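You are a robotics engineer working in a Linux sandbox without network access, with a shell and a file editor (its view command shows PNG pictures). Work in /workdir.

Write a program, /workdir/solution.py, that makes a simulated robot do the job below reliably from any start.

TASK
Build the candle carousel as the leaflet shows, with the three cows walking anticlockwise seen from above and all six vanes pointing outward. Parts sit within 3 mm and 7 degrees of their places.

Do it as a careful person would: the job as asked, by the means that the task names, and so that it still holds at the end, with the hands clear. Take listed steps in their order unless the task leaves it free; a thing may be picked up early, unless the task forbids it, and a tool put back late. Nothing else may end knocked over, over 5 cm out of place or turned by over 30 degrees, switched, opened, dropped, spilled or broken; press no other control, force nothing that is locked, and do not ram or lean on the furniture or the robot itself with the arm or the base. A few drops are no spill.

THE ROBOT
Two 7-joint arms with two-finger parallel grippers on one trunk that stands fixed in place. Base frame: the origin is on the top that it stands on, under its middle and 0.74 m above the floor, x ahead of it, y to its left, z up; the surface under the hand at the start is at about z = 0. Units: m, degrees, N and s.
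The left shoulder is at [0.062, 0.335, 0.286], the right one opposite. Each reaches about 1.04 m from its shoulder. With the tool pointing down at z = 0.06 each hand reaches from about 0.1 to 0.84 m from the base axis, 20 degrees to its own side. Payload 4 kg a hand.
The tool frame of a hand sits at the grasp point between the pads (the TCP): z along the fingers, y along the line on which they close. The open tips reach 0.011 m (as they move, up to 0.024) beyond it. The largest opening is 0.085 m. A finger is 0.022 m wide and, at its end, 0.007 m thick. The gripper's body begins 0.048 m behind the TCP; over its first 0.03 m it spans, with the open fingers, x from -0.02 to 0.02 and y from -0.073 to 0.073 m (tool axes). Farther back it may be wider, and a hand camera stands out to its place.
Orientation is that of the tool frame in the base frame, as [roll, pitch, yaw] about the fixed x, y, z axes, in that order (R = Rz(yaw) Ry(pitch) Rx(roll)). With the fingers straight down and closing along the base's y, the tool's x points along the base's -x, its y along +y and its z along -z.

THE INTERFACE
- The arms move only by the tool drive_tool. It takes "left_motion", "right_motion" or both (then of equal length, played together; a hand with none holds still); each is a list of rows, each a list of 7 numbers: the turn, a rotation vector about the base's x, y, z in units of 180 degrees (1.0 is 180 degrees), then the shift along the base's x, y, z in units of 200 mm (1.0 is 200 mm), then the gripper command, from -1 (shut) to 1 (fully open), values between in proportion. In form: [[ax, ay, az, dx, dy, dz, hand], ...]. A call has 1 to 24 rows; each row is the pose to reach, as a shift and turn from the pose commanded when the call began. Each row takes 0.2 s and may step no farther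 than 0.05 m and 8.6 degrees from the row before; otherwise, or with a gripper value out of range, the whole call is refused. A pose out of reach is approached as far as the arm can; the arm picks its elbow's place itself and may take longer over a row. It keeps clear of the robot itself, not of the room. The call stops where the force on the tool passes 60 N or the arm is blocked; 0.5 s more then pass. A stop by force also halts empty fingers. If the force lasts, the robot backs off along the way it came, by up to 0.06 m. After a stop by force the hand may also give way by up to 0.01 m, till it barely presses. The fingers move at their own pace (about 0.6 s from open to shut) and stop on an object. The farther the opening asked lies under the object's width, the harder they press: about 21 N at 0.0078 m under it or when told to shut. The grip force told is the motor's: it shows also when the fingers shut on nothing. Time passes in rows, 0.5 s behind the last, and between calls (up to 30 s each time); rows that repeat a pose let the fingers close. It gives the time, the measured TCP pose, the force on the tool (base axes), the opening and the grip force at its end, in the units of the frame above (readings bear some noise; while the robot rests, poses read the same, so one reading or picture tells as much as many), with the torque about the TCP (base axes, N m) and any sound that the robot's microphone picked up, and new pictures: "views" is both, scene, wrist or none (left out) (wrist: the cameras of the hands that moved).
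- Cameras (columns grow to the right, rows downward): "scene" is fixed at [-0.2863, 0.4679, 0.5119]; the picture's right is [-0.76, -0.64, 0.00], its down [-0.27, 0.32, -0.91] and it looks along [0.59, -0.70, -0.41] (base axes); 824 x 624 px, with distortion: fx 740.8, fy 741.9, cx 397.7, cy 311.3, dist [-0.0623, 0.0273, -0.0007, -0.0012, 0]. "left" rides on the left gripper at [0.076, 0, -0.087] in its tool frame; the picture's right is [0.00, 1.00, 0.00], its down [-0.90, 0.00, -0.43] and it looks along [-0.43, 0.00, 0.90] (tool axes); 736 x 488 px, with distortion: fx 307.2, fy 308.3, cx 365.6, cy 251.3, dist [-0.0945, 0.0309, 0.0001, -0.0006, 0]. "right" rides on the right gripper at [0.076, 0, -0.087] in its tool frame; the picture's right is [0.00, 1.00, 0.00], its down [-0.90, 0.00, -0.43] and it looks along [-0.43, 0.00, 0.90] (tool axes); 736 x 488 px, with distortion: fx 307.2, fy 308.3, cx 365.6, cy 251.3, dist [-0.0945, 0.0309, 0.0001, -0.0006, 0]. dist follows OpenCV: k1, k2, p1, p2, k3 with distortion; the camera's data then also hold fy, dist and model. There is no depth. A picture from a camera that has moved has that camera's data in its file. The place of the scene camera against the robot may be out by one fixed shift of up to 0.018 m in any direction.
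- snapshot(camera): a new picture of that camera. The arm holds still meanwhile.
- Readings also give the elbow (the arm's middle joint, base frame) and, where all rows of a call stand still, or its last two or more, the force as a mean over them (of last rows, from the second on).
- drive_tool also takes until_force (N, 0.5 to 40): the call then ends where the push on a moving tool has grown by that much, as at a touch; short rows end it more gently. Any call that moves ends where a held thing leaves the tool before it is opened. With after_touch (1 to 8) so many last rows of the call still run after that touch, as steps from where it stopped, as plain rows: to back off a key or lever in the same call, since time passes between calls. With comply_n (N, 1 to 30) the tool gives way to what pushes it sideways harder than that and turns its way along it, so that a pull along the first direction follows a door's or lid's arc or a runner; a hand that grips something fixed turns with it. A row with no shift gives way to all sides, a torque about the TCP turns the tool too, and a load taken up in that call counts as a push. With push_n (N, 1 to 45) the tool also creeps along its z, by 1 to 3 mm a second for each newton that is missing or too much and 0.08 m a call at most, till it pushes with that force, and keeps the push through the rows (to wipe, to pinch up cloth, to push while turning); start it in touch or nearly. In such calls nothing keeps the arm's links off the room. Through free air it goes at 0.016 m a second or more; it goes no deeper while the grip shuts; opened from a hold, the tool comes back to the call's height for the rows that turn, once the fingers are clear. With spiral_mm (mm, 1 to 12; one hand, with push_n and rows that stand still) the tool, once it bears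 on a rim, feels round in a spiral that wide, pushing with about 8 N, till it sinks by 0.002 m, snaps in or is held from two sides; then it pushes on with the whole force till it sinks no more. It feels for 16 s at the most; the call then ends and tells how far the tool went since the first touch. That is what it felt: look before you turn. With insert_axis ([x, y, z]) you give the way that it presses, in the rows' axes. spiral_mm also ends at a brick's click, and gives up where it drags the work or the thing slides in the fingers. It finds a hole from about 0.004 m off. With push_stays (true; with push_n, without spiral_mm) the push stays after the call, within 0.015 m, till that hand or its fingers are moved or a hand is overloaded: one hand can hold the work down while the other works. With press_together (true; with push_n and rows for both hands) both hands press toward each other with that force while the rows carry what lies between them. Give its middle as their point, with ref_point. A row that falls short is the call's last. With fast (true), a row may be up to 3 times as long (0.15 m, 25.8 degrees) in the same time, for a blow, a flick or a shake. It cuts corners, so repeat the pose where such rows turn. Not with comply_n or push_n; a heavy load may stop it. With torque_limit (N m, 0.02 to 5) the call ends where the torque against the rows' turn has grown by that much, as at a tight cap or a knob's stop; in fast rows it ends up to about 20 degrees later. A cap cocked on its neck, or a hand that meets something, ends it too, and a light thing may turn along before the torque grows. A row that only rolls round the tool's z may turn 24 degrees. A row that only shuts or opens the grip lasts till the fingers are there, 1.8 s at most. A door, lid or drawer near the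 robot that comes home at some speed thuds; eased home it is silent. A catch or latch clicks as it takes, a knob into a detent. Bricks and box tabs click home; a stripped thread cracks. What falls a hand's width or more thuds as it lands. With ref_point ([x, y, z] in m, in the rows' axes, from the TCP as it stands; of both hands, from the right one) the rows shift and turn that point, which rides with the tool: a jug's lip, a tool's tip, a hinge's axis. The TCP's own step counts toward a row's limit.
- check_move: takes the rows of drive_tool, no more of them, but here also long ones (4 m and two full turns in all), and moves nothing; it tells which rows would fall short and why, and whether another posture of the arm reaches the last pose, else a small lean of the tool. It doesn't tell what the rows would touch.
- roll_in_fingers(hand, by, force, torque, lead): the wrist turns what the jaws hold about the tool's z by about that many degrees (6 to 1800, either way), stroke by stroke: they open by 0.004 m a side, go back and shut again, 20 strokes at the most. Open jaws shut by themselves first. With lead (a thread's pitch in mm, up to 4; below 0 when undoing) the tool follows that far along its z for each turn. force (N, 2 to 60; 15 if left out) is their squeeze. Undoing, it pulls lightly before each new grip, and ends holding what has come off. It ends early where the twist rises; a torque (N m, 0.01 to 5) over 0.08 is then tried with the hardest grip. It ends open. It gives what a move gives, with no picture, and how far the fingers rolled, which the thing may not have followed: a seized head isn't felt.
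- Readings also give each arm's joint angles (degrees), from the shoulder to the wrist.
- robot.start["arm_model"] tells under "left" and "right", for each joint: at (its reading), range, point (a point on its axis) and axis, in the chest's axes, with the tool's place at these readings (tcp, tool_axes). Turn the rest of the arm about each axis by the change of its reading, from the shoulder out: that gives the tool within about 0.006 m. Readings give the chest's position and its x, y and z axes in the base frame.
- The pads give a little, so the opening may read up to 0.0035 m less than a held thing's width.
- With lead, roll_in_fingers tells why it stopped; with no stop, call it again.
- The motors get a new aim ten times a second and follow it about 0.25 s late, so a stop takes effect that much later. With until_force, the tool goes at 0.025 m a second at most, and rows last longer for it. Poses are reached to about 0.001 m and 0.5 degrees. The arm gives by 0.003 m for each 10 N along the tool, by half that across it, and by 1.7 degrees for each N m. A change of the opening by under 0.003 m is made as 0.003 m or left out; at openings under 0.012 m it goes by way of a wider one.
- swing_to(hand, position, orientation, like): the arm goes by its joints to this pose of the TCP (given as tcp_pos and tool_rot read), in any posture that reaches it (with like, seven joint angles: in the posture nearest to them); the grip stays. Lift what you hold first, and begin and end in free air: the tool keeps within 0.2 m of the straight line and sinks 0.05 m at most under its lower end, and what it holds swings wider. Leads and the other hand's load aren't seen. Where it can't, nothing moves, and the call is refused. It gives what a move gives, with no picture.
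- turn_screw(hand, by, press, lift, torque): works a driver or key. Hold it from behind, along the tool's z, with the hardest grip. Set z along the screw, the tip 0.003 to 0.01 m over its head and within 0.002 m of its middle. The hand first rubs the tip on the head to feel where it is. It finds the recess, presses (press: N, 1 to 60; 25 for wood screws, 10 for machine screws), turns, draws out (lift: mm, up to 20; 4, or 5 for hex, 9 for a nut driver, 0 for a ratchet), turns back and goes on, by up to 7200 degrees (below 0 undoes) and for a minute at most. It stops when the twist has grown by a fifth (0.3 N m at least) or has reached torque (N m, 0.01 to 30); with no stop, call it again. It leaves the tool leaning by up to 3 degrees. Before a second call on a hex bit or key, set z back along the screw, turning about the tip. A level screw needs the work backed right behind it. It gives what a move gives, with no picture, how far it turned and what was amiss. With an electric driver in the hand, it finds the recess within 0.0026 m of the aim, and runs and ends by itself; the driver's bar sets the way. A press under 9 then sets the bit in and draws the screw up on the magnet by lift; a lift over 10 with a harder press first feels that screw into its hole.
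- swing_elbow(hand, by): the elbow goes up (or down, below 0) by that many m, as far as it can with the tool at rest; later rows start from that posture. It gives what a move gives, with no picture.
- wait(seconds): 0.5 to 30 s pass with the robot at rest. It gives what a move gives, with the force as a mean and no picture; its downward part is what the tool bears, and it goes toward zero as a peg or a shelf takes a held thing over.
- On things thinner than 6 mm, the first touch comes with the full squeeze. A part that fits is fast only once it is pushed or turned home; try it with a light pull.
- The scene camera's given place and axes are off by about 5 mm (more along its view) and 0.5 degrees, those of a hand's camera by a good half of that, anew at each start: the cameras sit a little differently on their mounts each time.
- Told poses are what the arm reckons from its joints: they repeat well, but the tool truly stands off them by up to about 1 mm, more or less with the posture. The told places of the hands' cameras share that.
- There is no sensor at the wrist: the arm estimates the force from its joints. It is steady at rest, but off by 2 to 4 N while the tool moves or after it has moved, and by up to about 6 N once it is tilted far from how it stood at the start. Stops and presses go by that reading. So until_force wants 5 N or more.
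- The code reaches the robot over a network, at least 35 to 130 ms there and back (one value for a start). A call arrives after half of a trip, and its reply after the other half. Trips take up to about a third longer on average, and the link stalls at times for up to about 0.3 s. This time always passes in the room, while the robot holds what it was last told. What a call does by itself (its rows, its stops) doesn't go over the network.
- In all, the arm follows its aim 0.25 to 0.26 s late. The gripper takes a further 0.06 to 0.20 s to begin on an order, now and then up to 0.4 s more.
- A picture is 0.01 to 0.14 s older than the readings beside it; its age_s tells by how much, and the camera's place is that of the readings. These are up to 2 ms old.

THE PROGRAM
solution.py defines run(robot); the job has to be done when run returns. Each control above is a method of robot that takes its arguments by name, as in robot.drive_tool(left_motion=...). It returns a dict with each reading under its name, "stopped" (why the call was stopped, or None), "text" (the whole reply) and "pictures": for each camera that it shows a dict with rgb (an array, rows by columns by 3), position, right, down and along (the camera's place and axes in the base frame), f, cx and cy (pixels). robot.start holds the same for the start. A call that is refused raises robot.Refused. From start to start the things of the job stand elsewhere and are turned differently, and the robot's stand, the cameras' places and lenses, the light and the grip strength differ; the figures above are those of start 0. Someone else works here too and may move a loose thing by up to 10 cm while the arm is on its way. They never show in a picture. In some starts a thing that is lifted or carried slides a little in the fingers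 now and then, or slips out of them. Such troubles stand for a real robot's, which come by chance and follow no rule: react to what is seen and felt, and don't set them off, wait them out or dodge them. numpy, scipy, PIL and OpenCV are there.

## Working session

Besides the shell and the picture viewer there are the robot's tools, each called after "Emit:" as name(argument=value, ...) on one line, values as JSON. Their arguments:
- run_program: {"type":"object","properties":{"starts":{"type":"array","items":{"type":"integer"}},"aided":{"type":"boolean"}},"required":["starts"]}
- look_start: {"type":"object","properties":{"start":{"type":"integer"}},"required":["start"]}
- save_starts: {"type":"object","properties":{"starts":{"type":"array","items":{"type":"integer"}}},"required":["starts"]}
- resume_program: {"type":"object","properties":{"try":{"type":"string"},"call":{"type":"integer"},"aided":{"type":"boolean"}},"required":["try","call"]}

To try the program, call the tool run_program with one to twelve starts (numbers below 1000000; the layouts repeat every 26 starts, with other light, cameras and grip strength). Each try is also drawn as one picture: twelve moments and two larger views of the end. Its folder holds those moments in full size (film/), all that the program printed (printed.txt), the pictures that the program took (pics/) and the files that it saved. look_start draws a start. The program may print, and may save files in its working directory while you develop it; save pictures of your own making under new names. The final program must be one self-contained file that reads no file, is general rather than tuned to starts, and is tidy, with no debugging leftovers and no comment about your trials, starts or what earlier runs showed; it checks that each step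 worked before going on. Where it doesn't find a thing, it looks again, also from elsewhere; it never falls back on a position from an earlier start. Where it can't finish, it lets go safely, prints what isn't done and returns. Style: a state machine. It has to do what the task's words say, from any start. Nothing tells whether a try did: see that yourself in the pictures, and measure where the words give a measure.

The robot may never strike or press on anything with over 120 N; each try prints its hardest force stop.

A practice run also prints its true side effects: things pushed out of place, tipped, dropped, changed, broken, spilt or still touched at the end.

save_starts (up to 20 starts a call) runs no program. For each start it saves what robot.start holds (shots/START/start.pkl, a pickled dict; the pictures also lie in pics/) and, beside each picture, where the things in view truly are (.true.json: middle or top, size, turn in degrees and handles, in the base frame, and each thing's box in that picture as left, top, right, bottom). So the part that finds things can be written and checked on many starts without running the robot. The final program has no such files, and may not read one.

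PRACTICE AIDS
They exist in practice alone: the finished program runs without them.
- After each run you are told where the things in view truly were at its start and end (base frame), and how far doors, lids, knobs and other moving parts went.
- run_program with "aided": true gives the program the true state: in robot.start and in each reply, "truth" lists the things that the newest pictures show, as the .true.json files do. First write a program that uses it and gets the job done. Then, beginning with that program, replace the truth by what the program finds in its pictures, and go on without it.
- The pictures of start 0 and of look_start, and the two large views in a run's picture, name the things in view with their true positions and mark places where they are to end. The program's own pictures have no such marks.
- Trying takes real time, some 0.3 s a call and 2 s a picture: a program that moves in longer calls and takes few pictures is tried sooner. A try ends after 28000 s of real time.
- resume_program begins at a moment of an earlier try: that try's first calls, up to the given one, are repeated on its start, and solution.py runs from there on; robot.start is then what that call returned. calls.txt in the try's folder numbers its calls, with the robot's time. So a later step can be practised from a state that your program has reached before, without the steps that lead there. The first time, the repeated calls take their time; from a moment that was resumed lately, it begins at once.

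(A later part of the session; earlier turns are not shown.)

```bash
cd /workdir && wc -l src/*.py dev/*.py && ls runs tmp | head -80
```

```text
   115 src/a_geometry.py
   133 src/b_solids.py
   144 src/c_shapes.py
    99 src/d_parts.py
   202 src/e_vision.py
   200 src/f_colour.py
   189 src/f_find.py
    91 src/g_kinematics.py
   239 src/h_arm.py
   189 src/i_scene.py
   145 src/j_grasps.py
   124 src/k_hand.py
   304 src/l_plan.py
   314 src/m_build.py
    37 dev/base0.py
    17 dev/build.py
    14 dev/crop.py
    31 dev/dims.py
    57 dev/dimshapes.py
    39 dev/draw.py
    29 dev/fake.py
    18 dev/gmm.py
    22 dev/label.py
     9 dev/label2.py
    29 dev/lib.py
    12 dev/mont.py
   143 dev/old_grasps.py
    13 dev/plan.py
    25 dev/replay.py
    11 dev/stats.py
     6 dev/sub.py
    27 dev/t_fake.py
    18 dev/t_find.py
    16 dev/t_hard.py
     5 dev/t_key.py
    18 dev/t_seats.py
     7 dev/t_tones.py
    42 dev/x_close.py
   102 dev/x_dev.py
    18 dev/x_fine.py
    25 dev/x_survey.py
     3 dev/x_where.py
  3281 total
runs:
003_start2
004_start2
005_start2
006_start0
006_start1
006_start2
006_start3
006_start4
006_start5
006_start6
006_start7
006_start8
007_start10
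007_start11
007_start12
007_start13
007_start14
007_start15
007_start16
007_start17
007_start9
008_start18
008_start19
008_start20
008_start21
008_start22
008_start23
008_start24
008_start25
009_start0
009_start2
010_start2
011_start0
012_start0
013_start2
014_start2
015_start0
015_start4
016_start0
016_start1
016_start14
016_start15
016_start5
016_start7

tmp:
_all.py
a.py
boot.pkl
dbg.py
e1.py
f0.txt
f1.txt
fake
feat.npy
h0.txt
h1.txt
lay0.png
lay1.png
lens_left.pkl
lens_right.pkl
lst.py
m.png
m2.png
m3.png
mont.py
o1
o1.txt
o2
o2.txt
px.npy
src_bak1
src_bak2
src_bak3
stock0.pkl
stock1.pkl
stock10.pkl
stock11.pkl
stock12.pkl
```

```bash
cd /workdir && cat src/m_build.py
```

```text
# ------------------------------------------------------------------ the job, as a state machine

MOST_TROUBLES, MOST_PICKS = 40, 70
UNSEEN = block((0, -1, 0), (0.6, 1, 0.18))
UNSEEN_LEAFLETS = block((0, -1, 0), (0.1, 1, 0.33)).at(shift(0.45 * X) @ turn(Y, 35))
# Where the cameras stand to see the whole work top: x, y, the heading they look toward, and their lean from straight down.
OUTLOOKS = {"left": [(0.31, 0.2, 15, 15), (0.3, 0, 10, 15), (0.33, 0.04, 90, 20), (0.2, 0.06, 90, 20), (0.29, 0.18, 180, 24), (0.3, 0.03, 180, 25)],
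            "right": [(0.3, -0.31, 15, 15), (0.28, -0.12, -15, 15), (0.33, -0.2, -90, 25), (0.21, -0.18, -90, 20), (0.28, -0.08, 180, 24),
                      (0.3, -0.28, 180, 24)]}
ENTERED = 3.5 * MM
PECKS = [0 * X] * 2 + [radius * MM * level(degrees + 60 * radius) for radius in (0.7, 1.3) for degrees in (0, 180, 90, 270)]


class Builder:
    """Each state does one step, checks it and returns the next state."""

    def __init__(self, robot):
        self.link, self.scene = Link(robot), Scene()
        self.hands = left, right = [Hand(self.link, side, self.scene) for side in ("left", "right")]
        left.other, right.other = right, left
        self.planner, self.random = Planner(self.scene, self.hands), np.random.default_rng(0)
        self.plan, self.to_build, self.surveyed = None, True, False
        self.troubles = self.picks = self.passes = self.setbacks = 0

    @property
    def holder(self):
        return next((hand for hand in self.hands if hand.part), None)

    def run(self, state):
        while state:
            try:
                state = state()
            except Trouble as trouble:
                print(f"Setback: {trouble}.")
                self.troubles += 1
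                state = self.recover if self.troubles < MOST_TROUBLES else self.give_up

    # ---- states

    def survey(self):
        """Look over the whole work top, from other places after every setback."""
        scene = self.scene
        for hand in self.hands if scene.things else ():
            hand.park()
        views = self.look_around(OUTLOOKS)
        if not scene.things:
            scene.find_room(views)
        back, middle = scene.of(LEAFLET)[0].place[:2, 3]
        views += self.look_around({"right": [(back - 0.05, scene.wall + 0.12, 180, 5), (back - 0.12, scene.wall + 0.14, 90, 0)],
                                   "left": [(back - 0.05, 0.2, 180, 5), (back - 0.04, middle, 180, 5)]})
        scene.take_stock(views)
        self.surveyed = True
        if scene.missing() and self.troubles < 2:
            raise Trouble(f"a {scene.missing()[0].name} was not found")
        return self.choose

    def choose(self):
        if not self.scene.open_seats():
            return self.finish if self.surveyed else self.survey
        if self.picks >= MOST_PICKS:
            return self.give_up
        self.plan = self.planner.next_move()
        if not self.plan:
            raise Trouble(f"no {self.scene.open_seats()[0].kind.name} can be reached")
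        self.picks, self.passes, self.setbacks, self.surveyed = self.picks + 1, 0, 0, False
        return self.drag if isinstance(self.plan, Drag) else self.pick

    def drag(self):
        """Draw a part out of a tight place."""
        _, hand, part, tool, posture, way = self.plan
        tips = inverse(part.place) @ tool
        if self.approach(hand, posture, 0, part, tips):
            hand.reach(part.place @ tips @ shift(-STAND_OFF * Z))
            hand.reach(shift(4 * MM * Z) @ part.place @ tips)
            hand.lower(9 * MM, 1.1 * MM)
            hand.slide(shift(way) @ hand.aim, 0.004, until_force=8)
            part.place = shift(way * norm((hand.tool - tool)[:2, 3]) / norm(way)) @ part.place
            hand.back_off()
            self.sight(hand, part, 20, 6 * MM)
        return self.choose

    def pick(self):
        _, hand, part, grasp, posture, self.to_build = self.plan
        if not self.approach(hand, posture, grasp.openings[0], part, grasp.tools[0]):
            return self.choose
        if not np.isfinite(grasp.strain(part.place, self.scene.solids(part).grown(-MM), 80)[0]):
            return self.choose
        tool = part.place @ grasp.tools[0]
        self.planner.tried.append(tool)
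        hand.reach(tool @ shift(-STAND_OFF * Z))
        hand.reach(tool)
        hand.shut(grasp)
        hand.hold(part, grasp)
        hand.leave(Z, 0.03)
        return self.examine

    def examine(self):
        """See how the part sits in the fingers, and choose what to do with it."""
        hand = self.holder
        self.measure(hand.part, [hand])
        if self.to_build and self.setbacks < 3:
            self.plan = self.planner.fitting(hand, hand.part, hand.grasp, True)
            if self.plan:
                return self.carry
            self.plan = self.planner.passing(hand) if self.passes < 4 else None
            if self.plan:
                return self.pass_on
        return self.lay_down

    def pass_on(self):
        """Give the part to the other hand, which takes it in a better way."""
        giver, (_, grasp, giving, taking) = self.holder, self.plan
        taker, part = giver.other, giver.part
        self.passes += 1
        if giver.route(giving, giver.surroundings()) is None:
            taker.park()
        giver.go(giving)
        taker.bring(taking, grasp.openings[0])
        self.measure(part, [giver, taker])
        taker.reach(part.place @ grasp.tools[0] @ shift(-0.03 * Z))
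        self.measure(part, [taker, giver])
        taker.reach(part.place @ grasp.tools[0])
        taker.shut(grasp)
        taker.hold(part, grasp)
        giver.let_go()
        giver.back_off()
        return self.examine

    def carry(self):
        """Bring the part over its seat, and the other hand's camera beside it."""
        hand, (_, seat, same, grasp, posture) = self.holder, self.plan
        hand.grasp = grasp
        hand.other.park()
        hand.go(posture)
        hand.other.set_fingers(0.02)
        hand.other.go(self.planner.lookout(hand, seat))
        self.measure(hand.part, [hand, hand.other], seat)
        if not np.isfinite(hand.grasp.strain(self.scene.goal(seat) @ same, self.scene.solids(hand.part).grown(-MM))[0]):
            raise Trouble(f"the {hand.part.kind.name} has shifted in the fingers")
        hand.reach(shift(2 * HOVER * Z) @ self.scene.mouths(seat)[0] @ same @ hand.grasp.tools[0])
        return self.insert

    def insert(self):
        hand, seat = self.holder, self.plan.seat
        for gate in range(len(self.scene.mouths(seat))):
            if not any(self.enter(gate, aside) for aside in PECKS):
                raise Trouble(f"the {hand.part.kind.name} does not go in")
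        return self.release

    def release(self):
        hand, seat = self.holder, self.plan.seat
        part = hand.part
        hand.let_go()
        hand.back_off()
        self.measure(part, [hand, hand.other], seat)
        if not self.scene.sits(part, seat):
            raise Trouble(f"the {part.kind.name} does not sit in its place")
        self.scene.built[seat] = part
        return self.choose

    def lay_down(self):
        hand = self.holder
        part, self.plan = hand.part, self.planner.resting(hand)
        if not self.plan:
            raise Trouble(f"there is no room for the {part.kind.name}")
        hand.other.park()
        hand.go(self.plan.posture)
        with contextlib.suppress(Trouble):
            self.measure(part, [hand])
        if not hand.slide(shift(6 * MM * Z) @ self.plan.place @ hand.grasp.tools[0], 0.005, until_force=6):
            hand.lower(12 * MM, 1.1 * MM)
        hand.let_go()
        hand.back_off()
        if self.setbacks:
            return self.survey
        self.sight(hand, part, 10, 3 * MM)
        return self.choose

    def recover(self):
        """Get both hands clear, then go on with the part that is still held or look at everything afresh."""
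        self.setbacks += 1
        for hand in sorted(self.hands, key=lambda hand: hand is self.holder):
            hand.aim = hand.tool
            if hand.part:
                hand.grip_again()
            if hand.part and self.setbacks > 5:
                hand.put_down()
            if not hand.part and hand.opening == 0:
                hand.set_fingers(hand.width + 0.01)
            if clearance(hand.hand(), hand.tool, hand.surroundings())[0] < 0.012:
                hand.leave(Z if hand.part or self.setbacks % 2 == 0 else -hand.tool[:3, 2], 0.03)
        if self.holder:
            return self.examine if self.setbacks < 4 else self.lay_down
        return self.survey

    def finish(self):
        for hand in self.hands:
            hand.park()
        print("The carousel is built.")

    def give_up(self):
        for hand in self.hands:
            with contextlib.suppress(Trouble):
                hand.aim = hand.tool
                if hand.part:
                    hand.put_down()
                hand.set_fingers(hand.width + 0.01)
                hand.back_off()
                hand.park()
        missing = collections.Counter(seat.kind.name for seat in itertools.chain(*STEPS) if seat not in self.scene.built)
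        print("Not built in:", ", ".join(f"{count} x {name}" for name, count in missing.items()) or "nothing, but the last check failed")

    # ---- what the states share

    def look_around(self, outlooks):
        views, unseen = [], UNSEEN if self.scene.things else UNSEEN + UNSEEN_LEAFLETS
        for side, spots in outlooks.items():
            hand = next(hand for hand in self.hands if hand.side == side)
            hand.other.park(unseen)
            spots = spots + self.random.uniform(-1, 1, (len(spots), 4)) * [0.03, 0.03, 20, 4] * min(self.troubles, 1)
            tools = [shift((x, y, 0.35)) @ frame(-Z, -level(toward)) @ turn(Y, -lean) @ turn(Z, 90) @ inverse(CAMERA) for x, y, toward, lean in spots]
            world = hand.surroundings() + unseen
            tools = [tool for tool in tools if clearance(hand_solids(OPEN), tool, world)[0] > 0.005]
            while tools:
                options = [(costs[0] + 0.3 * np.abs(q[0] - hand.joints).max(), k, q[0])
                           for k, (q, costs) in enumerate(hand.postures(tool, world) for tool in tools) if len(q)]
                found = cheapest(options, len(options), lambda option: hand.route(option[2], world))
                if not found:
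                    break
                del tools[found[1]]
                hand.bring(found[2], OPEN, unseen)
                views.append(hand.look())
        return views

    def approach(self, hand, posture, opening, part, tool):
        """Bring a hand over a part and tell whether that lies as the plan had it."""
        hand.other.park()
        hand.bring(posture, opening)
        before = part.place
        self.sight(hand, part, 3, 1.5 * MM)
        distance, angle = difference(before @ tool, part.place @ tool)
        return distance < 5 * MM and angle < 10

    def sight(self, hand, part, degrees, metres):
        """Find a part that lies near its believed place, and make sure that it is not the other way round."""
        views, others, best = [hand.look()], self.scene.others(part), None
        for twin in (np.eye(4), *part.kind.twins):
            found = Thing(part.kind, (best or part).place @ twin)
            track([found], [Belief(found.place, degrees, metres, shift(found.middle))], views, others)
            best = found if merit(found) > merit(best) + 0.15 else best
        if best.support < 0.5 or best.cover < -0.1:
            raise Trouble(f"the {part.kind.name} is not where it was expected")
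        part.place = best.place

    def measure(self, part, hands, seat=None, afresh=True):
        """Fit a part, and what it is to go onto, to the pictures of these hands. Unless it is done afresh,
        nothing has touched them since the last time."""
        holder, views = self.holder, [hand.look() for hand in hands]
        carriers = [self.scene.parent(seat), *(self.scene.of(PLATTER) if seat.kind is CROSSBAR else [])] if seat else []
        things, before, doubt = [part, *carriers], [thing.place for thing in carriers], 1 + self.setbacks if afresh else 0.25
        beliefs = [holder.belief(doubt) if holder else Belief(part.place, 3, 1.5 * MM, shift(part.middle))]
        beliefs += [Belief(thing.place, (0.2, 0.2, 1) if thing.kind is BASE else (1, 1, 5), MM if afresh else 0.3 * MM) for thing in carriers]
        if afresh:
            track(things, beliefs, views, self.scene.others(*things), views[1:])
            if holder and part.support < 0.6:
                track(things, [holder.belief(4 * doubt), *beliefs[1:]], views, self.scene.others(*things), views[1:])
        else:
            fit(things, beliefs, views, self.scene.others(*things), FINE, views[1:])
        if min(thing.support for thing in things) < 0.5:
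            for thing, belief in zip(things, beliefs):
                thing.place = belief.place
            raise Trouble(f"the {part.kind.name} cannot be made out")
        for thing, place in zip(carriers, before):
            self.scene.carry_along(thing, place, *carriers)
        if holder:
            holder.hold(part, holder.grasp)

    def line_up(self, gate, aside):
        """Steer the held part to just over a mouth. Each move scatters a little, so the aim is the mean of what the looks ask for."""
        hand, (_, seat, same, _, _), looks = self.holder, self.plan, 0
        for attempt in range(6):
            self.measure(hand.part, [hand, hand.other], seat, not attempt)
            wanted, place = shift(HOVER * Z + aside) @ self.scene.mouths(seat)[gate], hand.part.place @ inverse(same)
            miss = apply(wanted, seat.corners) - apply(place, seat.corners)
            off = norm(miss[:, :2]).max()
            if attempt and off < (0.3 + 0.05 * attempt) * MM and abs(miss[0, 2]) < 2 * MM and difference(wanted, place)[1] < 1.2 or attempt == 5:
                return
            looks = looks + 1 if off < MM and abs(miss[0, 2]) < 2 * MM else 1
            hand.hop(between(hand.aim, wanted @ inverse(place) @ hand.aim, 1 / looks))

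    def enter(self, gate, aside):
        """One attempt to lower the held part into a mouth; if it stops on the rim, it is lifted again."""
        hand, (_, seat, same, _, _) = self.holder, self.plan
        self.line_up(gate, aside)
        mouths, start = self.scene.mouths(seat), hand.aim

        def depth():
            return mouths[gate][2, 3] - (hand.part.place @ inverse(same))[2, 3]

        hand.lower(ENTERED + MM - depth(), 1.1 * MM)
        if depth() < ENTERED:
            hand.slide(start, 3 * MM)
            return False
        if gate == len(mouths) - 1:
            hand.lower(seat.depth + 4 * MM - depth(), 1.8 * MM)
            hand.slide(shift(MM * Z) @ hand.aim)
        return True


def run(robot):
    builder = Builder(robot)
    builder.run(builder.survey)
```

```bash
cd /workdir && export OPENBLAS_NUM_THREADS=1 && cat dev/t_fake.py && (timeout 560 python3 dev/t_fake.py 4 > tmp/o1.txt 2>&1 & timeout 560 python3 dev/t_fake.py 16 > tmp/o2.txt 2>&1 ; wait) ; tail -5 tmp/o1.txt tmp/o2.txt; grep -E "PICK|DRAG|PASS_ON|TROUBLE|END|LAY_DOWN" tmp/fake/start4/log.txt | cut -c1-120 | head -60
```

```text
# plan-only rehearsal with the kinematic robot: vision and contact are stubbed
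import os,sys
def setup(s):
    global _log,_calls
    os.makedirs(f'/workdir/tmp/fake/start{s}',exist_ok=True);os.chdir(f'/workdir/tmp/fake/start{s}');os.system('rm -f *.pkl');_log=open('log.txt','w');_calls=open('calls.pkl','wb');_n[0]=0
os.chdir('/workdir/tmp/fake')
exec(open('/workdir/dev/lib.py').read());exec(open('/workdir/dev/fake.py').read())
STOCK=[pickle.load(open(f'/workdir/tmp/stock{s}.pkl','rb')) for s in range(26)];RESUME=None
exec(open('/workdir/dev/x_dev.py').read());_log=sys.stdout;DEV_TROUBLES=1;MOST_PICKS=26
Hand.look=lambda s:None
Builder.sight=lambda *a:None
Builder.measure=lambda *a:None
Scene.take_stock=lambda *a:None
def shut(s,g): s.set_fingers(0);s.link.robot.w[s.side]=g.widths[0];s.link.reading[s.side+'_gripper_width']=g.widths[0]
Hand.shut=shut
def lower(h,most,firm):
    if not h.part: return h.slide(shift(-.004*Z)@h.aim)
    pl=_B[0].plan;g=_B[0].scene.goal(pl.seat)@pl.same if isinstance(pl,Fitting) else pl.place
    h.slide(shift(-min(most,h.part.place[2,3]-g[2,3]+(.0015 if isinstance(pl,Fitting) else .001))*Z)@h.aim)
Hand.lower=lower
if __name__=='__main__':
  for s in map(int,sys.argv[1:]):
    setup(s);print('==',s,end=' ');t=time.time();_t0=t
    try: run(FakeRobot(s))
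    except Exception as e:
        import traceback;traceback.print_exc()
    L=open('log.txt').read();print('    picks',L.count('PICK'),'aside',L.count('ASIDE'),'passes',L.count('PASS_ON'),'lay',L.count('LAY_DOWN'),flush=True)
[0 0s 3r] PICK left vane ASIDE at [301.94 -33.72  10.35] up[ 0.09 -0.96  0.25] cost 2.07 w12 o26 z[0. 1. 0.] x[-1.  0.  
[10 0s 3r] LAY_DOWN 
[17 0s 6r] PICK right platter at [171.33 129.28  91.04] up[-0.13 -0.11  0.99] cost 0.96 w8 o22 z[ 0.  0. -1.] x[ 0.5  -0
[38 0s 17r] PICK left cow at [ 151.41 -279.18   20.3 ] up[0.01 0.   1.  ] cost 2.74 w12 o26 z[ 0.71  0.   -0.71] x[-0.71
[62 0s 28r] PICK left cow at [ 130.09 -234.47    7.08] up[ 0.    1.   -0.02] cost 6.57 w35 o49 z[ 0.   -0.97  0.26] x[0.
[72 0s 30r] PASS_ON cost 4.95 w42 o56 z[ 0.    0.26 -0.97] x[ 0.   -0.97 -0.26] tip[ 2.35 -3.28 15.01]
[98 0s 39r] PICK right cow at [ 306.91 -235.96    7.14] up[ 0.02  1.   -0.04] cost 7.20 w35 o41 z[ 0. -1.  0.] x[0. 0. 1
[107 0s 40r] PASS_ON cost 4.20 w42 o56 z[ 0.    0.26 -0.97] x[ 0.   -0.97 -0.26] tip[ 2.35 -3.28 15.01]
[134 0s 61r] PICK right pillar at [ 389.89 -345.59   82.06] up[ 0. -0.  1.] cost 0.71 w18 o32 z[ 0.  0. -1.] x[ 0.26 -0.
[155 0s 66r] PICK right pillar at [ 379.92 -401.02   81.89] up[-0. -0.  1.] cost 1.28 w18 o32 z[ 0.  0. -1.] x[-0.87 -0.
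[175 0s 74r] PICK left candle at [ 236.54 -368.22   44.92] up[-0.  0.  1.] cost 0.91 w14 o28 z[-0.   -0.26 -0.97] x[-0. 
[197 0s 81r] PICK left candle at [ 296.64 -370.14   44.25] up[-0. -0.  1.] cost 0.95 w14 o28 z[ 0.18 -0.18 -0.97] x[-0.6
[218 0s 85r] PICK left vane ASIDE at [329.88  96.5   24.22] up[-0.07 -0.46  0.88] cost 1.28 w10 o24 z[ 0.  0. -1.] x[1. 
[228 0s 85r] LAY_DOWN 
[233 0s 87r] PICK right vane ASIDE at [304.41 138.51  18.2 ] up[ 0.   -0.01  1.  ] cost 0.72 w10 o24 z[ 0.26  0.   -0.97
[242 0s 87r] LAY_DOWN 
[248 0s 90r] PICK right crossbar at [303.16 139.79   6.18] up[0. 0. 1.] cost 1.41 w24 o38 z[ 0.  0. -1.] x[1. 0. 0.] tip
[268 0s 94r] PICK left hub at [  79.92 -143.72   13.12] up[-0.01  0.    1.  ] cost 0.56 w54 o68 z[ 0.  0. -1.] x[-0.87 -
[290 0s 99r] PICK left vane at [393.38 -97.19  30.43] up[0. 0. 1.] cost 1.09 w10 o24 z[ 0.  0. -1.] x[-1.  0.  0.] tip[8
[311 0s 103r] PICK right vane at [259.96 223.05  14.18] up[ 0.   -0.01  1.  ] cost 1.22 w10 o24 z[ 0.  0. -1.] x[-1.  0.
[334 0s 119r] PICK right vane at [120.     3.02  11.51] up[-0.07 -0.46  0.88] cost 1.86 w10 o24 z[ 0.  0. -1.] x[1. 0. 0
[358 0s 137r] PICK left vane at [412.88 151.05  10.5 ] up[ 0.1  -0.96  0.25] cost 6.39 w77 o85 z[ 0.    0.97 -0.26] x[ 0
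[369 0s 141r] PASS_ON cost 5.53 w10 o24 z[ 0.  0. -1.] x[1. 0. 0.] tip[11.    0.    3.25]
[394 0s 156r] PICK left vane at [439.96 203.09  10.36] up[ 0.09 -0.96  0.25] cost 6.41 w77 o85 z[ 0.    0.97 -0.26] x[ 0
[402 0s 160r] PASS_ON cost 5.60 w10 o24 z[ 0.  0. -1.] x[1. 0. 0.] tip[11.    0.    3.25]
[430 0s 181r] DRAG left vane at [ 211.71 -445.47    7.6 ] way [-4.34 24.62  0.  ] cost 9.06 z[-0.22 -0.22 -0.95]
[441 0s 183r] PICK left vane at [ 207.36 -420.79    7.6 ] up[-0.13 -0.72  0.68] cost 11.21 w77 o85 z[ 0.    0.5  -0.87] 
[447 0s 187r] PASS_ON cost 8.58 w2 o16 z[0.5  0.76 0.41] x[ 0.87 -0.44 -0.23] tip[52.   -4.59  7.76]
[459 0s 192r] PASS_ON cost 4.94 w10 o24 z[ 0.  0. -1.] x[1. 0. 0.] tip[11.    0.    3.25]
[518 0s 196r] END 16tail: option used in invalid context -- 5
```

```bash
cd /workdir && cat src/i_scene.py src/k_hand.py
```

```text
# ------------------------------------------------------------------ the leaflet's steps, and what is known of the work top

class Seat:
    """Where a part belongs on the part that carries it, how far it slides in to get there, and the
    outermost point of it that has to meet a hole or a peg."""

    def __init__(self, kind, parent, offset, depth, corner):
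        self.kind, self.parent, self.offset, self.depth = kind, parent, offset, depth * MM
        self.corners = MM * np.array(corner) * [[1, 1, 1], [-1, -1, 1]]


PLATTER_HEIGHT, HUB_HEIGHT = 23.6, 130
STEPS = ([Seat(PLATTER, BASE, upright(PLATTER_HEIGHT * MM * Z, 30), 12, (0, 0, -16))],
         [Seat(COW, PLATTER, turn(Z, a) @ upright(MM * np.array([SLOT_RADIUS, 0, PLATTER_TOP]), 90), 9, (7, 0, -9)) for a in (0, 120, 240)],
         [Seat(PILLAR, BASE, shift(MM * np.array([r, 0, BASE_TOP])), 11, (0, 0, -11)) for r in (SOCKET_RADIUS, -SOCKET_RADIUS)],
         [Seat(CANDLE, BASE, shift(MM * np.array([0, r, BASE_TOP])), 12, (0, 0, -12)) for r in (SOCKET_RADIUS, -SOCKET_RADIUS)],
         [Seat(CROSSBAR, BASE, shift((BASE_TOP + PILLAR_SHOULDER) * MM * Z), 11, (SOCKET_RADIUS, 0, 0))],
         [Seat(HUB, PLATTER, upright(HUB_HEIGHT * MM * Z, -30), 12, (0, 0, 0))],
         [Seat(VANE, HUB, turn(Z, a) @ shift(MM * np.array([VANE_RADIUS, 0, HUB_TOP])), 8.6, (3, 3, -8.6)) for a in range(0, 360, 60)])
PARTS = {step[0].kind: len(step) for step in STEPS}
SEARCH_ORDER = (BASE, RACK, CANDLE_TRAY, PILLAR_TRAY, PLATTER, PILLAR, HUB, CANDLE, CROSSBAR, FRAME, STAND, COW, VANE)
SITE = disc(0.081, (BASE_TOP + 1) * MM, 0.2)


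def same_places(kind):
    """The turns of a part after which it sits in its seat just as well."""
    count = {PLATTER: 6}.get(kind, kind.symmetry or 12)
    middle = {PILLAR: PILLAR_SHOULDER / 2, CROSSBAR: 6}.get(kind)
    flips = [np.eye(4)] + ([about(middle * MM * Z, turn(X, 180))] if middle else [])
    return [turn(Z, 360 * k / count) @ flip for flip in flips for k in range(count)]


class Scene:
    def __init__(self):
        self.things, self.built, self.wall = [], {}, -0.44

    def of(self, kind):
        return [thing for thing in self.things if thing.kind is kind]

    def others(self, *without):
        return [thing for thing in self.things if thing not in without]

    def loose(self):
        return [thing for thing in self.things if thing.kind in PARTS and thing not in self.built.values()]

    def open_seats(self):
        """The empty seats of the first step that is not done."""
        return next(filter(None, ([seat for seat in step if seat not in self.built] for step in STEPS)), [])

    def parent(self, seat):
        return self.of(seat.parent)[0]

    def goal(self, seat):
        return self.parent(seat).place @ seat.offset

    def mouths(self, seat):
        """The places on its way in at which a part meets a hole or a peg. The crossbar first meets the spindle."""
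        goal = self.goal(seat)
        spindle = [pose(goal[:3, :3], apply(self.of(PLATTER)[0].place, SPINDLE_TOP * MM * Z))] if seat.kind is CROSSBAR else []
        return spindle + [goal @ shift(seat.depth * Z)]

    def sits(self, part, seat):
        """Whether a part is home in a seat, within the play that it has there. Those that can spin may be turned anyhow."""
        goal, spins = self.goal(seat), part.kind in (PLATTER, HUB, PILLAR, CANDLE)
        misses = [inverse(goal) @ part.place @ inverse(same) for same in same_places(seat.kind)]
        return part.kind is seat.kind and any(
            abs(miss[2, 3]) < 2.5 * MM and norm(miss[:3, 3]) < 4 * MM
            and (angle_between(Z, miss[:3, 2]) < 6 if spins else difference(np.eye(4), miss)[1] < 11) for miss in misses)

    def riders(self, thing, kinds=PARTS):
        """The parts of these kinds that are built on a thing."""
        return [part for seat, part in self.built.items() if seat.parent is thing.kind and seat.kind in kinds]

    def carousel(self, last_kind=VANE):
        """The room that the carousel will take once the parts of this kind are built in."""
        places, solids = {BASE: self.of(BASE)[0].place}, []
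        for seat in itertools.chain(*STEPS):
            if last_kind not in places or seat.kind is last_kind:
                places[seat.kind] = places[seat.parent] @ seat.offset
                solids.append(seat.kind.solids.at(places[seat.kind]))
        return join(solids)

    def carry_along(self, thing, old_place, *without):
        """A thing has been found moved: so has all that is built on it."""
        for rider in self.riders(thing):
            if rider not in without:
                before, rider.place = rider.place, thing.place @ inverse(old_place) @ rider.place
                self.carry_along(rider, before)

    def on_site(self):
        """The loose parts that lie where the carousel is to stand."""
        site = SITE.at(self.of(BASE)[0].place)
        return [part for part in self.loose() if clearance(part.kind.solids, part.place, site)[0] < 0]

    def lying_on(self, part):
        lifted = [shift(height * Z) @ part.place for height in np.arange(0.006, 0.04, 0.004)]
        return [other for other in self.loose() if other is not part and other.middle[2] > part.place[2, 3] - 0.03
                and clearance(part.kind.solids, lifted, other.solids()).min() < -1.5 * MM]

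    def room(self):
        """What stands round the work top: the robot's trunk, the walls, and the bounds of what has been seen."""
        back = min([thing.place[0, 3] for thing in self.of(LEAFLET)] + [0.51]) + 0.165
        return join([TRUNK, block((-1, self.wall - 0.2, 0), (1, self.wall, 2)), block((back, -1, 0), (1, 1, 2)),
                     block((-1, 0.66, 0), (1, 1, 2)), block((-1, -1, 0), (-0.32, 1, 2)), block((-1, -1, 1.05), (1, 1, 2))])

    def solids(self, *without):
        return join([TABLE, self.room()] + [thing.solids() for thing in self.others(*without)])

    def find_room(self, views):
        """Learn how the cameras see and sit, and where the fixed things stand."""
        for lens in {view.lens for view in views}:
            lens.table_tone = table_tone([view for view in views if view.lens is lens])
        for stages in (CALIBRATION, CALIBRATION[1:]):
            marks = []
            for kind in (BASE, RACK, CANDLE_TRAY):
                marks.append(find_flat(kind, views, marks))
            calibrate(marks, views, marks, stages)
        self.wall, self.things = find_wall(views), find_leaflets(views)
        self.things.append(find_flat(PANE_RACK, views, self.things + marks[:2]))

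    def missing(self):
        return [kind for kind, count in PARTS.items() if len(self.of(kind)) < count]

    def still_there(self, thing, views):
        """Whether the pictures show a thing about where it was; its place is brought up to date.
        A part that is built in may be hidden by the others, so it takes plain signs to give it up."""
        others = self.others(thing)
        if thing.kind not in PARTS:
            found = Thing(thing.kind, thing.place)
            there = fit([found], [standing(thing.place, 2, 2 * MM)], views, others, ROUGH) > 0.4
        else:
            found = recognise(thing.kind, Belief(thing.place, 2, MM, shift(thing.middle)), nearest_views(views, thing.middle, 8), others, 0)
            if thing in self.built.values():
                return not found or found.support > 0.5 or found.cover > -0.5
            there = found and found.support > 0.5 and (merit(found) > -0.15 or found.support > 0.6 and found.cover > -0.3)
        if there:
            before, thing.place, thing.support = thing.place, found.place, found.support
            self.carry_along(thing, before)
        return there

    def follow_carousel(self, views):
        """Find the base again if it has been moved, and see how far the platter and the hub have spun."""
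        base = self.of(BASE)[0]
        if not self.still_there(base, views):
            before, found = base.place, find_flat(BASE, views, [thing for thing in self.others(base) if thing.kind not in PARTS])
            base.place = min(found.place, found.place @ turn(Z, 180), key=lambda place: difference(before, place)[1])
            self.carry_along(base, before)
        for rotor in self.riders(base, [PLATTER]) + [part for part in self.built.values() if part.kind is HUB]:
            spinning, before = [rotor, *self.riders(rotor, (COW, VANE))], rotor.place
            find_turn(spinning, views, self.others(*spinning))
            self.carry_along(rotor, before, *spinning)

    def take_stock(self, views):
        """Keep what is still in its place, look for the rest, and note which parts are built in."""
        if self.built:
            self.follow_carousel(views)
        for thing in [thing for kind in SEARCH_ORDER for thing in self.of(kind)]:
            if not self.still_there(thing, views):
                self.things.remove(thing)
        self.built = {seat: part for seat, part in self.built.items() if part in self.things}
        kept = len(self.things)
        for kind in SEARCH_ORDER:
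            while len(self.of(kind)) < PARTS.get(kind, 1):
                thing = self.find(kind, views)
                if not thing:
                    break
                self.things.append(thing)
        for k, thing in list(enumerate(self.things))[kept:]:
            if thing.kind in (COW, VANE) and merit(thing) < 0.3:
                again = recognise(thing.kind, anyhow(thing.kind, thing.middle, 0.008), nearest_views(views, thing.middle, 6), self.others(thing), 6000)
                self.things[k] = max(thing, again, key=merit)
        if not self.built:
            calibrate([thing for thing in self.things if thing.support > 0.6 and thing.kind is not PANE_RACK], views, self.things, FINE[:1])
        for seat in itertools.chain(*STEPS):
            if seat not in self.built and (seat.parent is BASE or any(built.kind is seat.parent for built in self.built)):
                self.built.update((seat, part) for part in self.loose() if self.sits(part, seat))

    def find(self, kind, views):
        if kind not in PARTS:
            return find_flat(kind, views, self.things)
        lying = find_flat(kind, views, self.things) if kind is CROSSBAR else None
        options = [lying if convincing(lying) else max(lying, find_loose(kind, views, self.things), key=merit)]
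        for seat in self.open_seats():
            seated = Thing(seat.kind, self.goal(seat))
            if seat.kind is kind and not any(self.sits(part, seat) for part in self.of(kind)) and self.still_there(seated, views):
                options.append(seated)
        return max(options, key=lambda thing: thing.support if thing else -1)


# ------------------------------------------------------------------ an arm with its camera and what it holds

PARKED = {"left": (-10, -18, 0, 80, 0, 105), "right": (-25, -20, -25, 76, 0, 105)}
CLEAR, EMPTY = 0.018, 0.6 * MM


def way_out(tool, direction, hand, world, least):
    """The nearest pose in a direction, at least so far off, at which the hand is well clear of the world."""
    poses = np.array([shift(step * direction) @ tool for step in np.arange(least, 0.2, 0.01)])
    gaps = clearance(hand, poses, world, CLEAR)
    blocked = np.flatnonzero(gaps < min(gaps[0], MM) - 1e-4)
    return poses[gaps[:blocked[0] if len(blocked) else None].argmax()]


class Hand(Arm):
    def __init__(self, link, side, scene):
        super().__init__(link, side)
        self.scene, self.lens = scene, Lens(link.reading["pictures"][side])
        self.other = self.part = self.grasp = None

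    def surroundings(self):
        return self.scene.solids(self.part, self.other.part) + self.other.solids(margin=0.01)

    def parked(self):
        return np.r_[np.radians(PARKED[self.side]), np.clip(self.joints[6], -2.5, 2.5)]

    def go(self, q, *unseen):
        if difference(self.kin.tool_at(q), self.tool)[0] > 0.01 or np.abs(q - self.joints).max() > 0.2:
            things = join([TABLE] + [thing.solids() for thing in self.scene.others(self.part, self.other.part)])
            if clearance(self.hand(), self.tool, things)[0] < -3 * MM:
                raise Trouble(f"the {self.side} hand is not clear of the things round it")
            self.travel(q, join([self.surroundings(), *unseen]))

    def bring(self, q, opening, *unseen):
        """Take the empty hand somewhere, with the fingers no wider on the way than they have to be."""
        if opening < self.opening:
            self.set_fingers(opening)
        self.go(q, *unseen)
        if opening > self.opening:
            self.set_fingers(opening)

    def park(self, *unseen):
        self.go(self.parked(), *unseen)

    def moved(self):
        if self.part:
            self.part.place = self.tool @ inverse(self.grasp.tools[0])
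            if not self.has(self.grasp):
                raise Trouble(f"the {self.part.kind.name} slipped in the {self.side} hand")

    def has(self, grasp):
        return self.width > EMPTY and abs(self.width - grasp.widths[0]) < 4 * MM

    def grip_again(self):
        """Let the fingers finish shutting on a part that has slipped; if it is gone, it has to be looked for."""
        part, grasp = self.part, self.grasp
        self.forget()
        self.set_fingers(0)
        if self.width > EMPTY:
            self.hold(part, grasp)
        else:
            self.scene.things.remove(part)

    def hold(self, part, grasp):
        """Note how the part sits in the fingers now."""
        self.part, self.grasp = part, Grasps([inverse(part.place) @ self.tool], [self.width], *grasp.columns[2:])
        self.load = part.kind.solids.at(inverse(self.grasp.tools[0]))

    def belief(self, doubt):
        """How the held part may have moved: the pads let it slide and turn only between them."""
        pads = self.tool @ shift((tip_reach(self.width) - 5 * MM) * Z)
        return Belief(self.part.place, doubt * np.array([2, 6, 2]), doubt * MM * np.array([1.5, 0.7, 1.5]), pads)

    def forget(self):
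        self.part, self.grasp, self.load = None, None, Solids()

    def shut(self, grasp):
        self.set_fingers(0)
        if not self.has(grasp):
            raise Trouble(f"the {self.side} hand shut to {self.width / MM:.0f} mm instead of {grasp.widths[0] / MM:.0f}")

    def let_go(self):
        opening = max(self.grasp.openings[0], self.width + 4 * MM)
        self.forget()
        self.set_fingers(opening)

    def reach(self, target, pace=0.005):
        """Move straight, feeling for anything in the way."""
        if self.slide(target, pace, until_force=8):
            raise Trouble(f"the {self.side} hand met something")

    def hop(self, target):
        """Go to a pose that is very near by way of one above it, since the joints stick over short ways."""
        if self.drive([shift(2.5 * MM * Z) @ target] * 2 + [target]):
            raise Trouble(f"the {self.side} hand was stopped")

    def lower(self, most, lag):
        """Go down in small steps till something bears the hand, so that it stays so far over its aim."""
        start = self.aim
        for depth in np.linspace(0, most, math.ceil(max(most, 0) / (1.3 * MM)) + 1)[1:]:
            if self.drive([shift(-depth * Z) @ start]):
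                raise Trouble(f"the {self.side} hand was stopped")
            if self.tool[2, 3] - start[2, 3] + depth > lag:
                return

    def leave(self, direction, least):
        """Move straight till the hand is well clear of everything."""
        if self.slide(way_out(self.aim, direction, self.hand(), self.surroundings(), least), 0.012):
            raise Trouble(f"the {self.side} hand was stopped as it left")

    def back_off(self):
        self.leave(-self.tool[:3, 2], STAND_OFF)

    def put_down(self):
        """Set what is held on whatever is under it."""
        self.slide(shift(-self.tool[2, 3] * Z) @ self.aim, 0.003, until_force=6)
        self.let_go()

    def look(self):
        picture = self.link.call("snapshot", camera=self.side)["pictures"][self.side]
        own = (finger_solids(self.width).grown(MM) + PALM.only([1])).at(self.tool)
        return View(self.lens, picture, own + self.other.solids(hand=hand_solids(self.other.width).grown(MM)))
```

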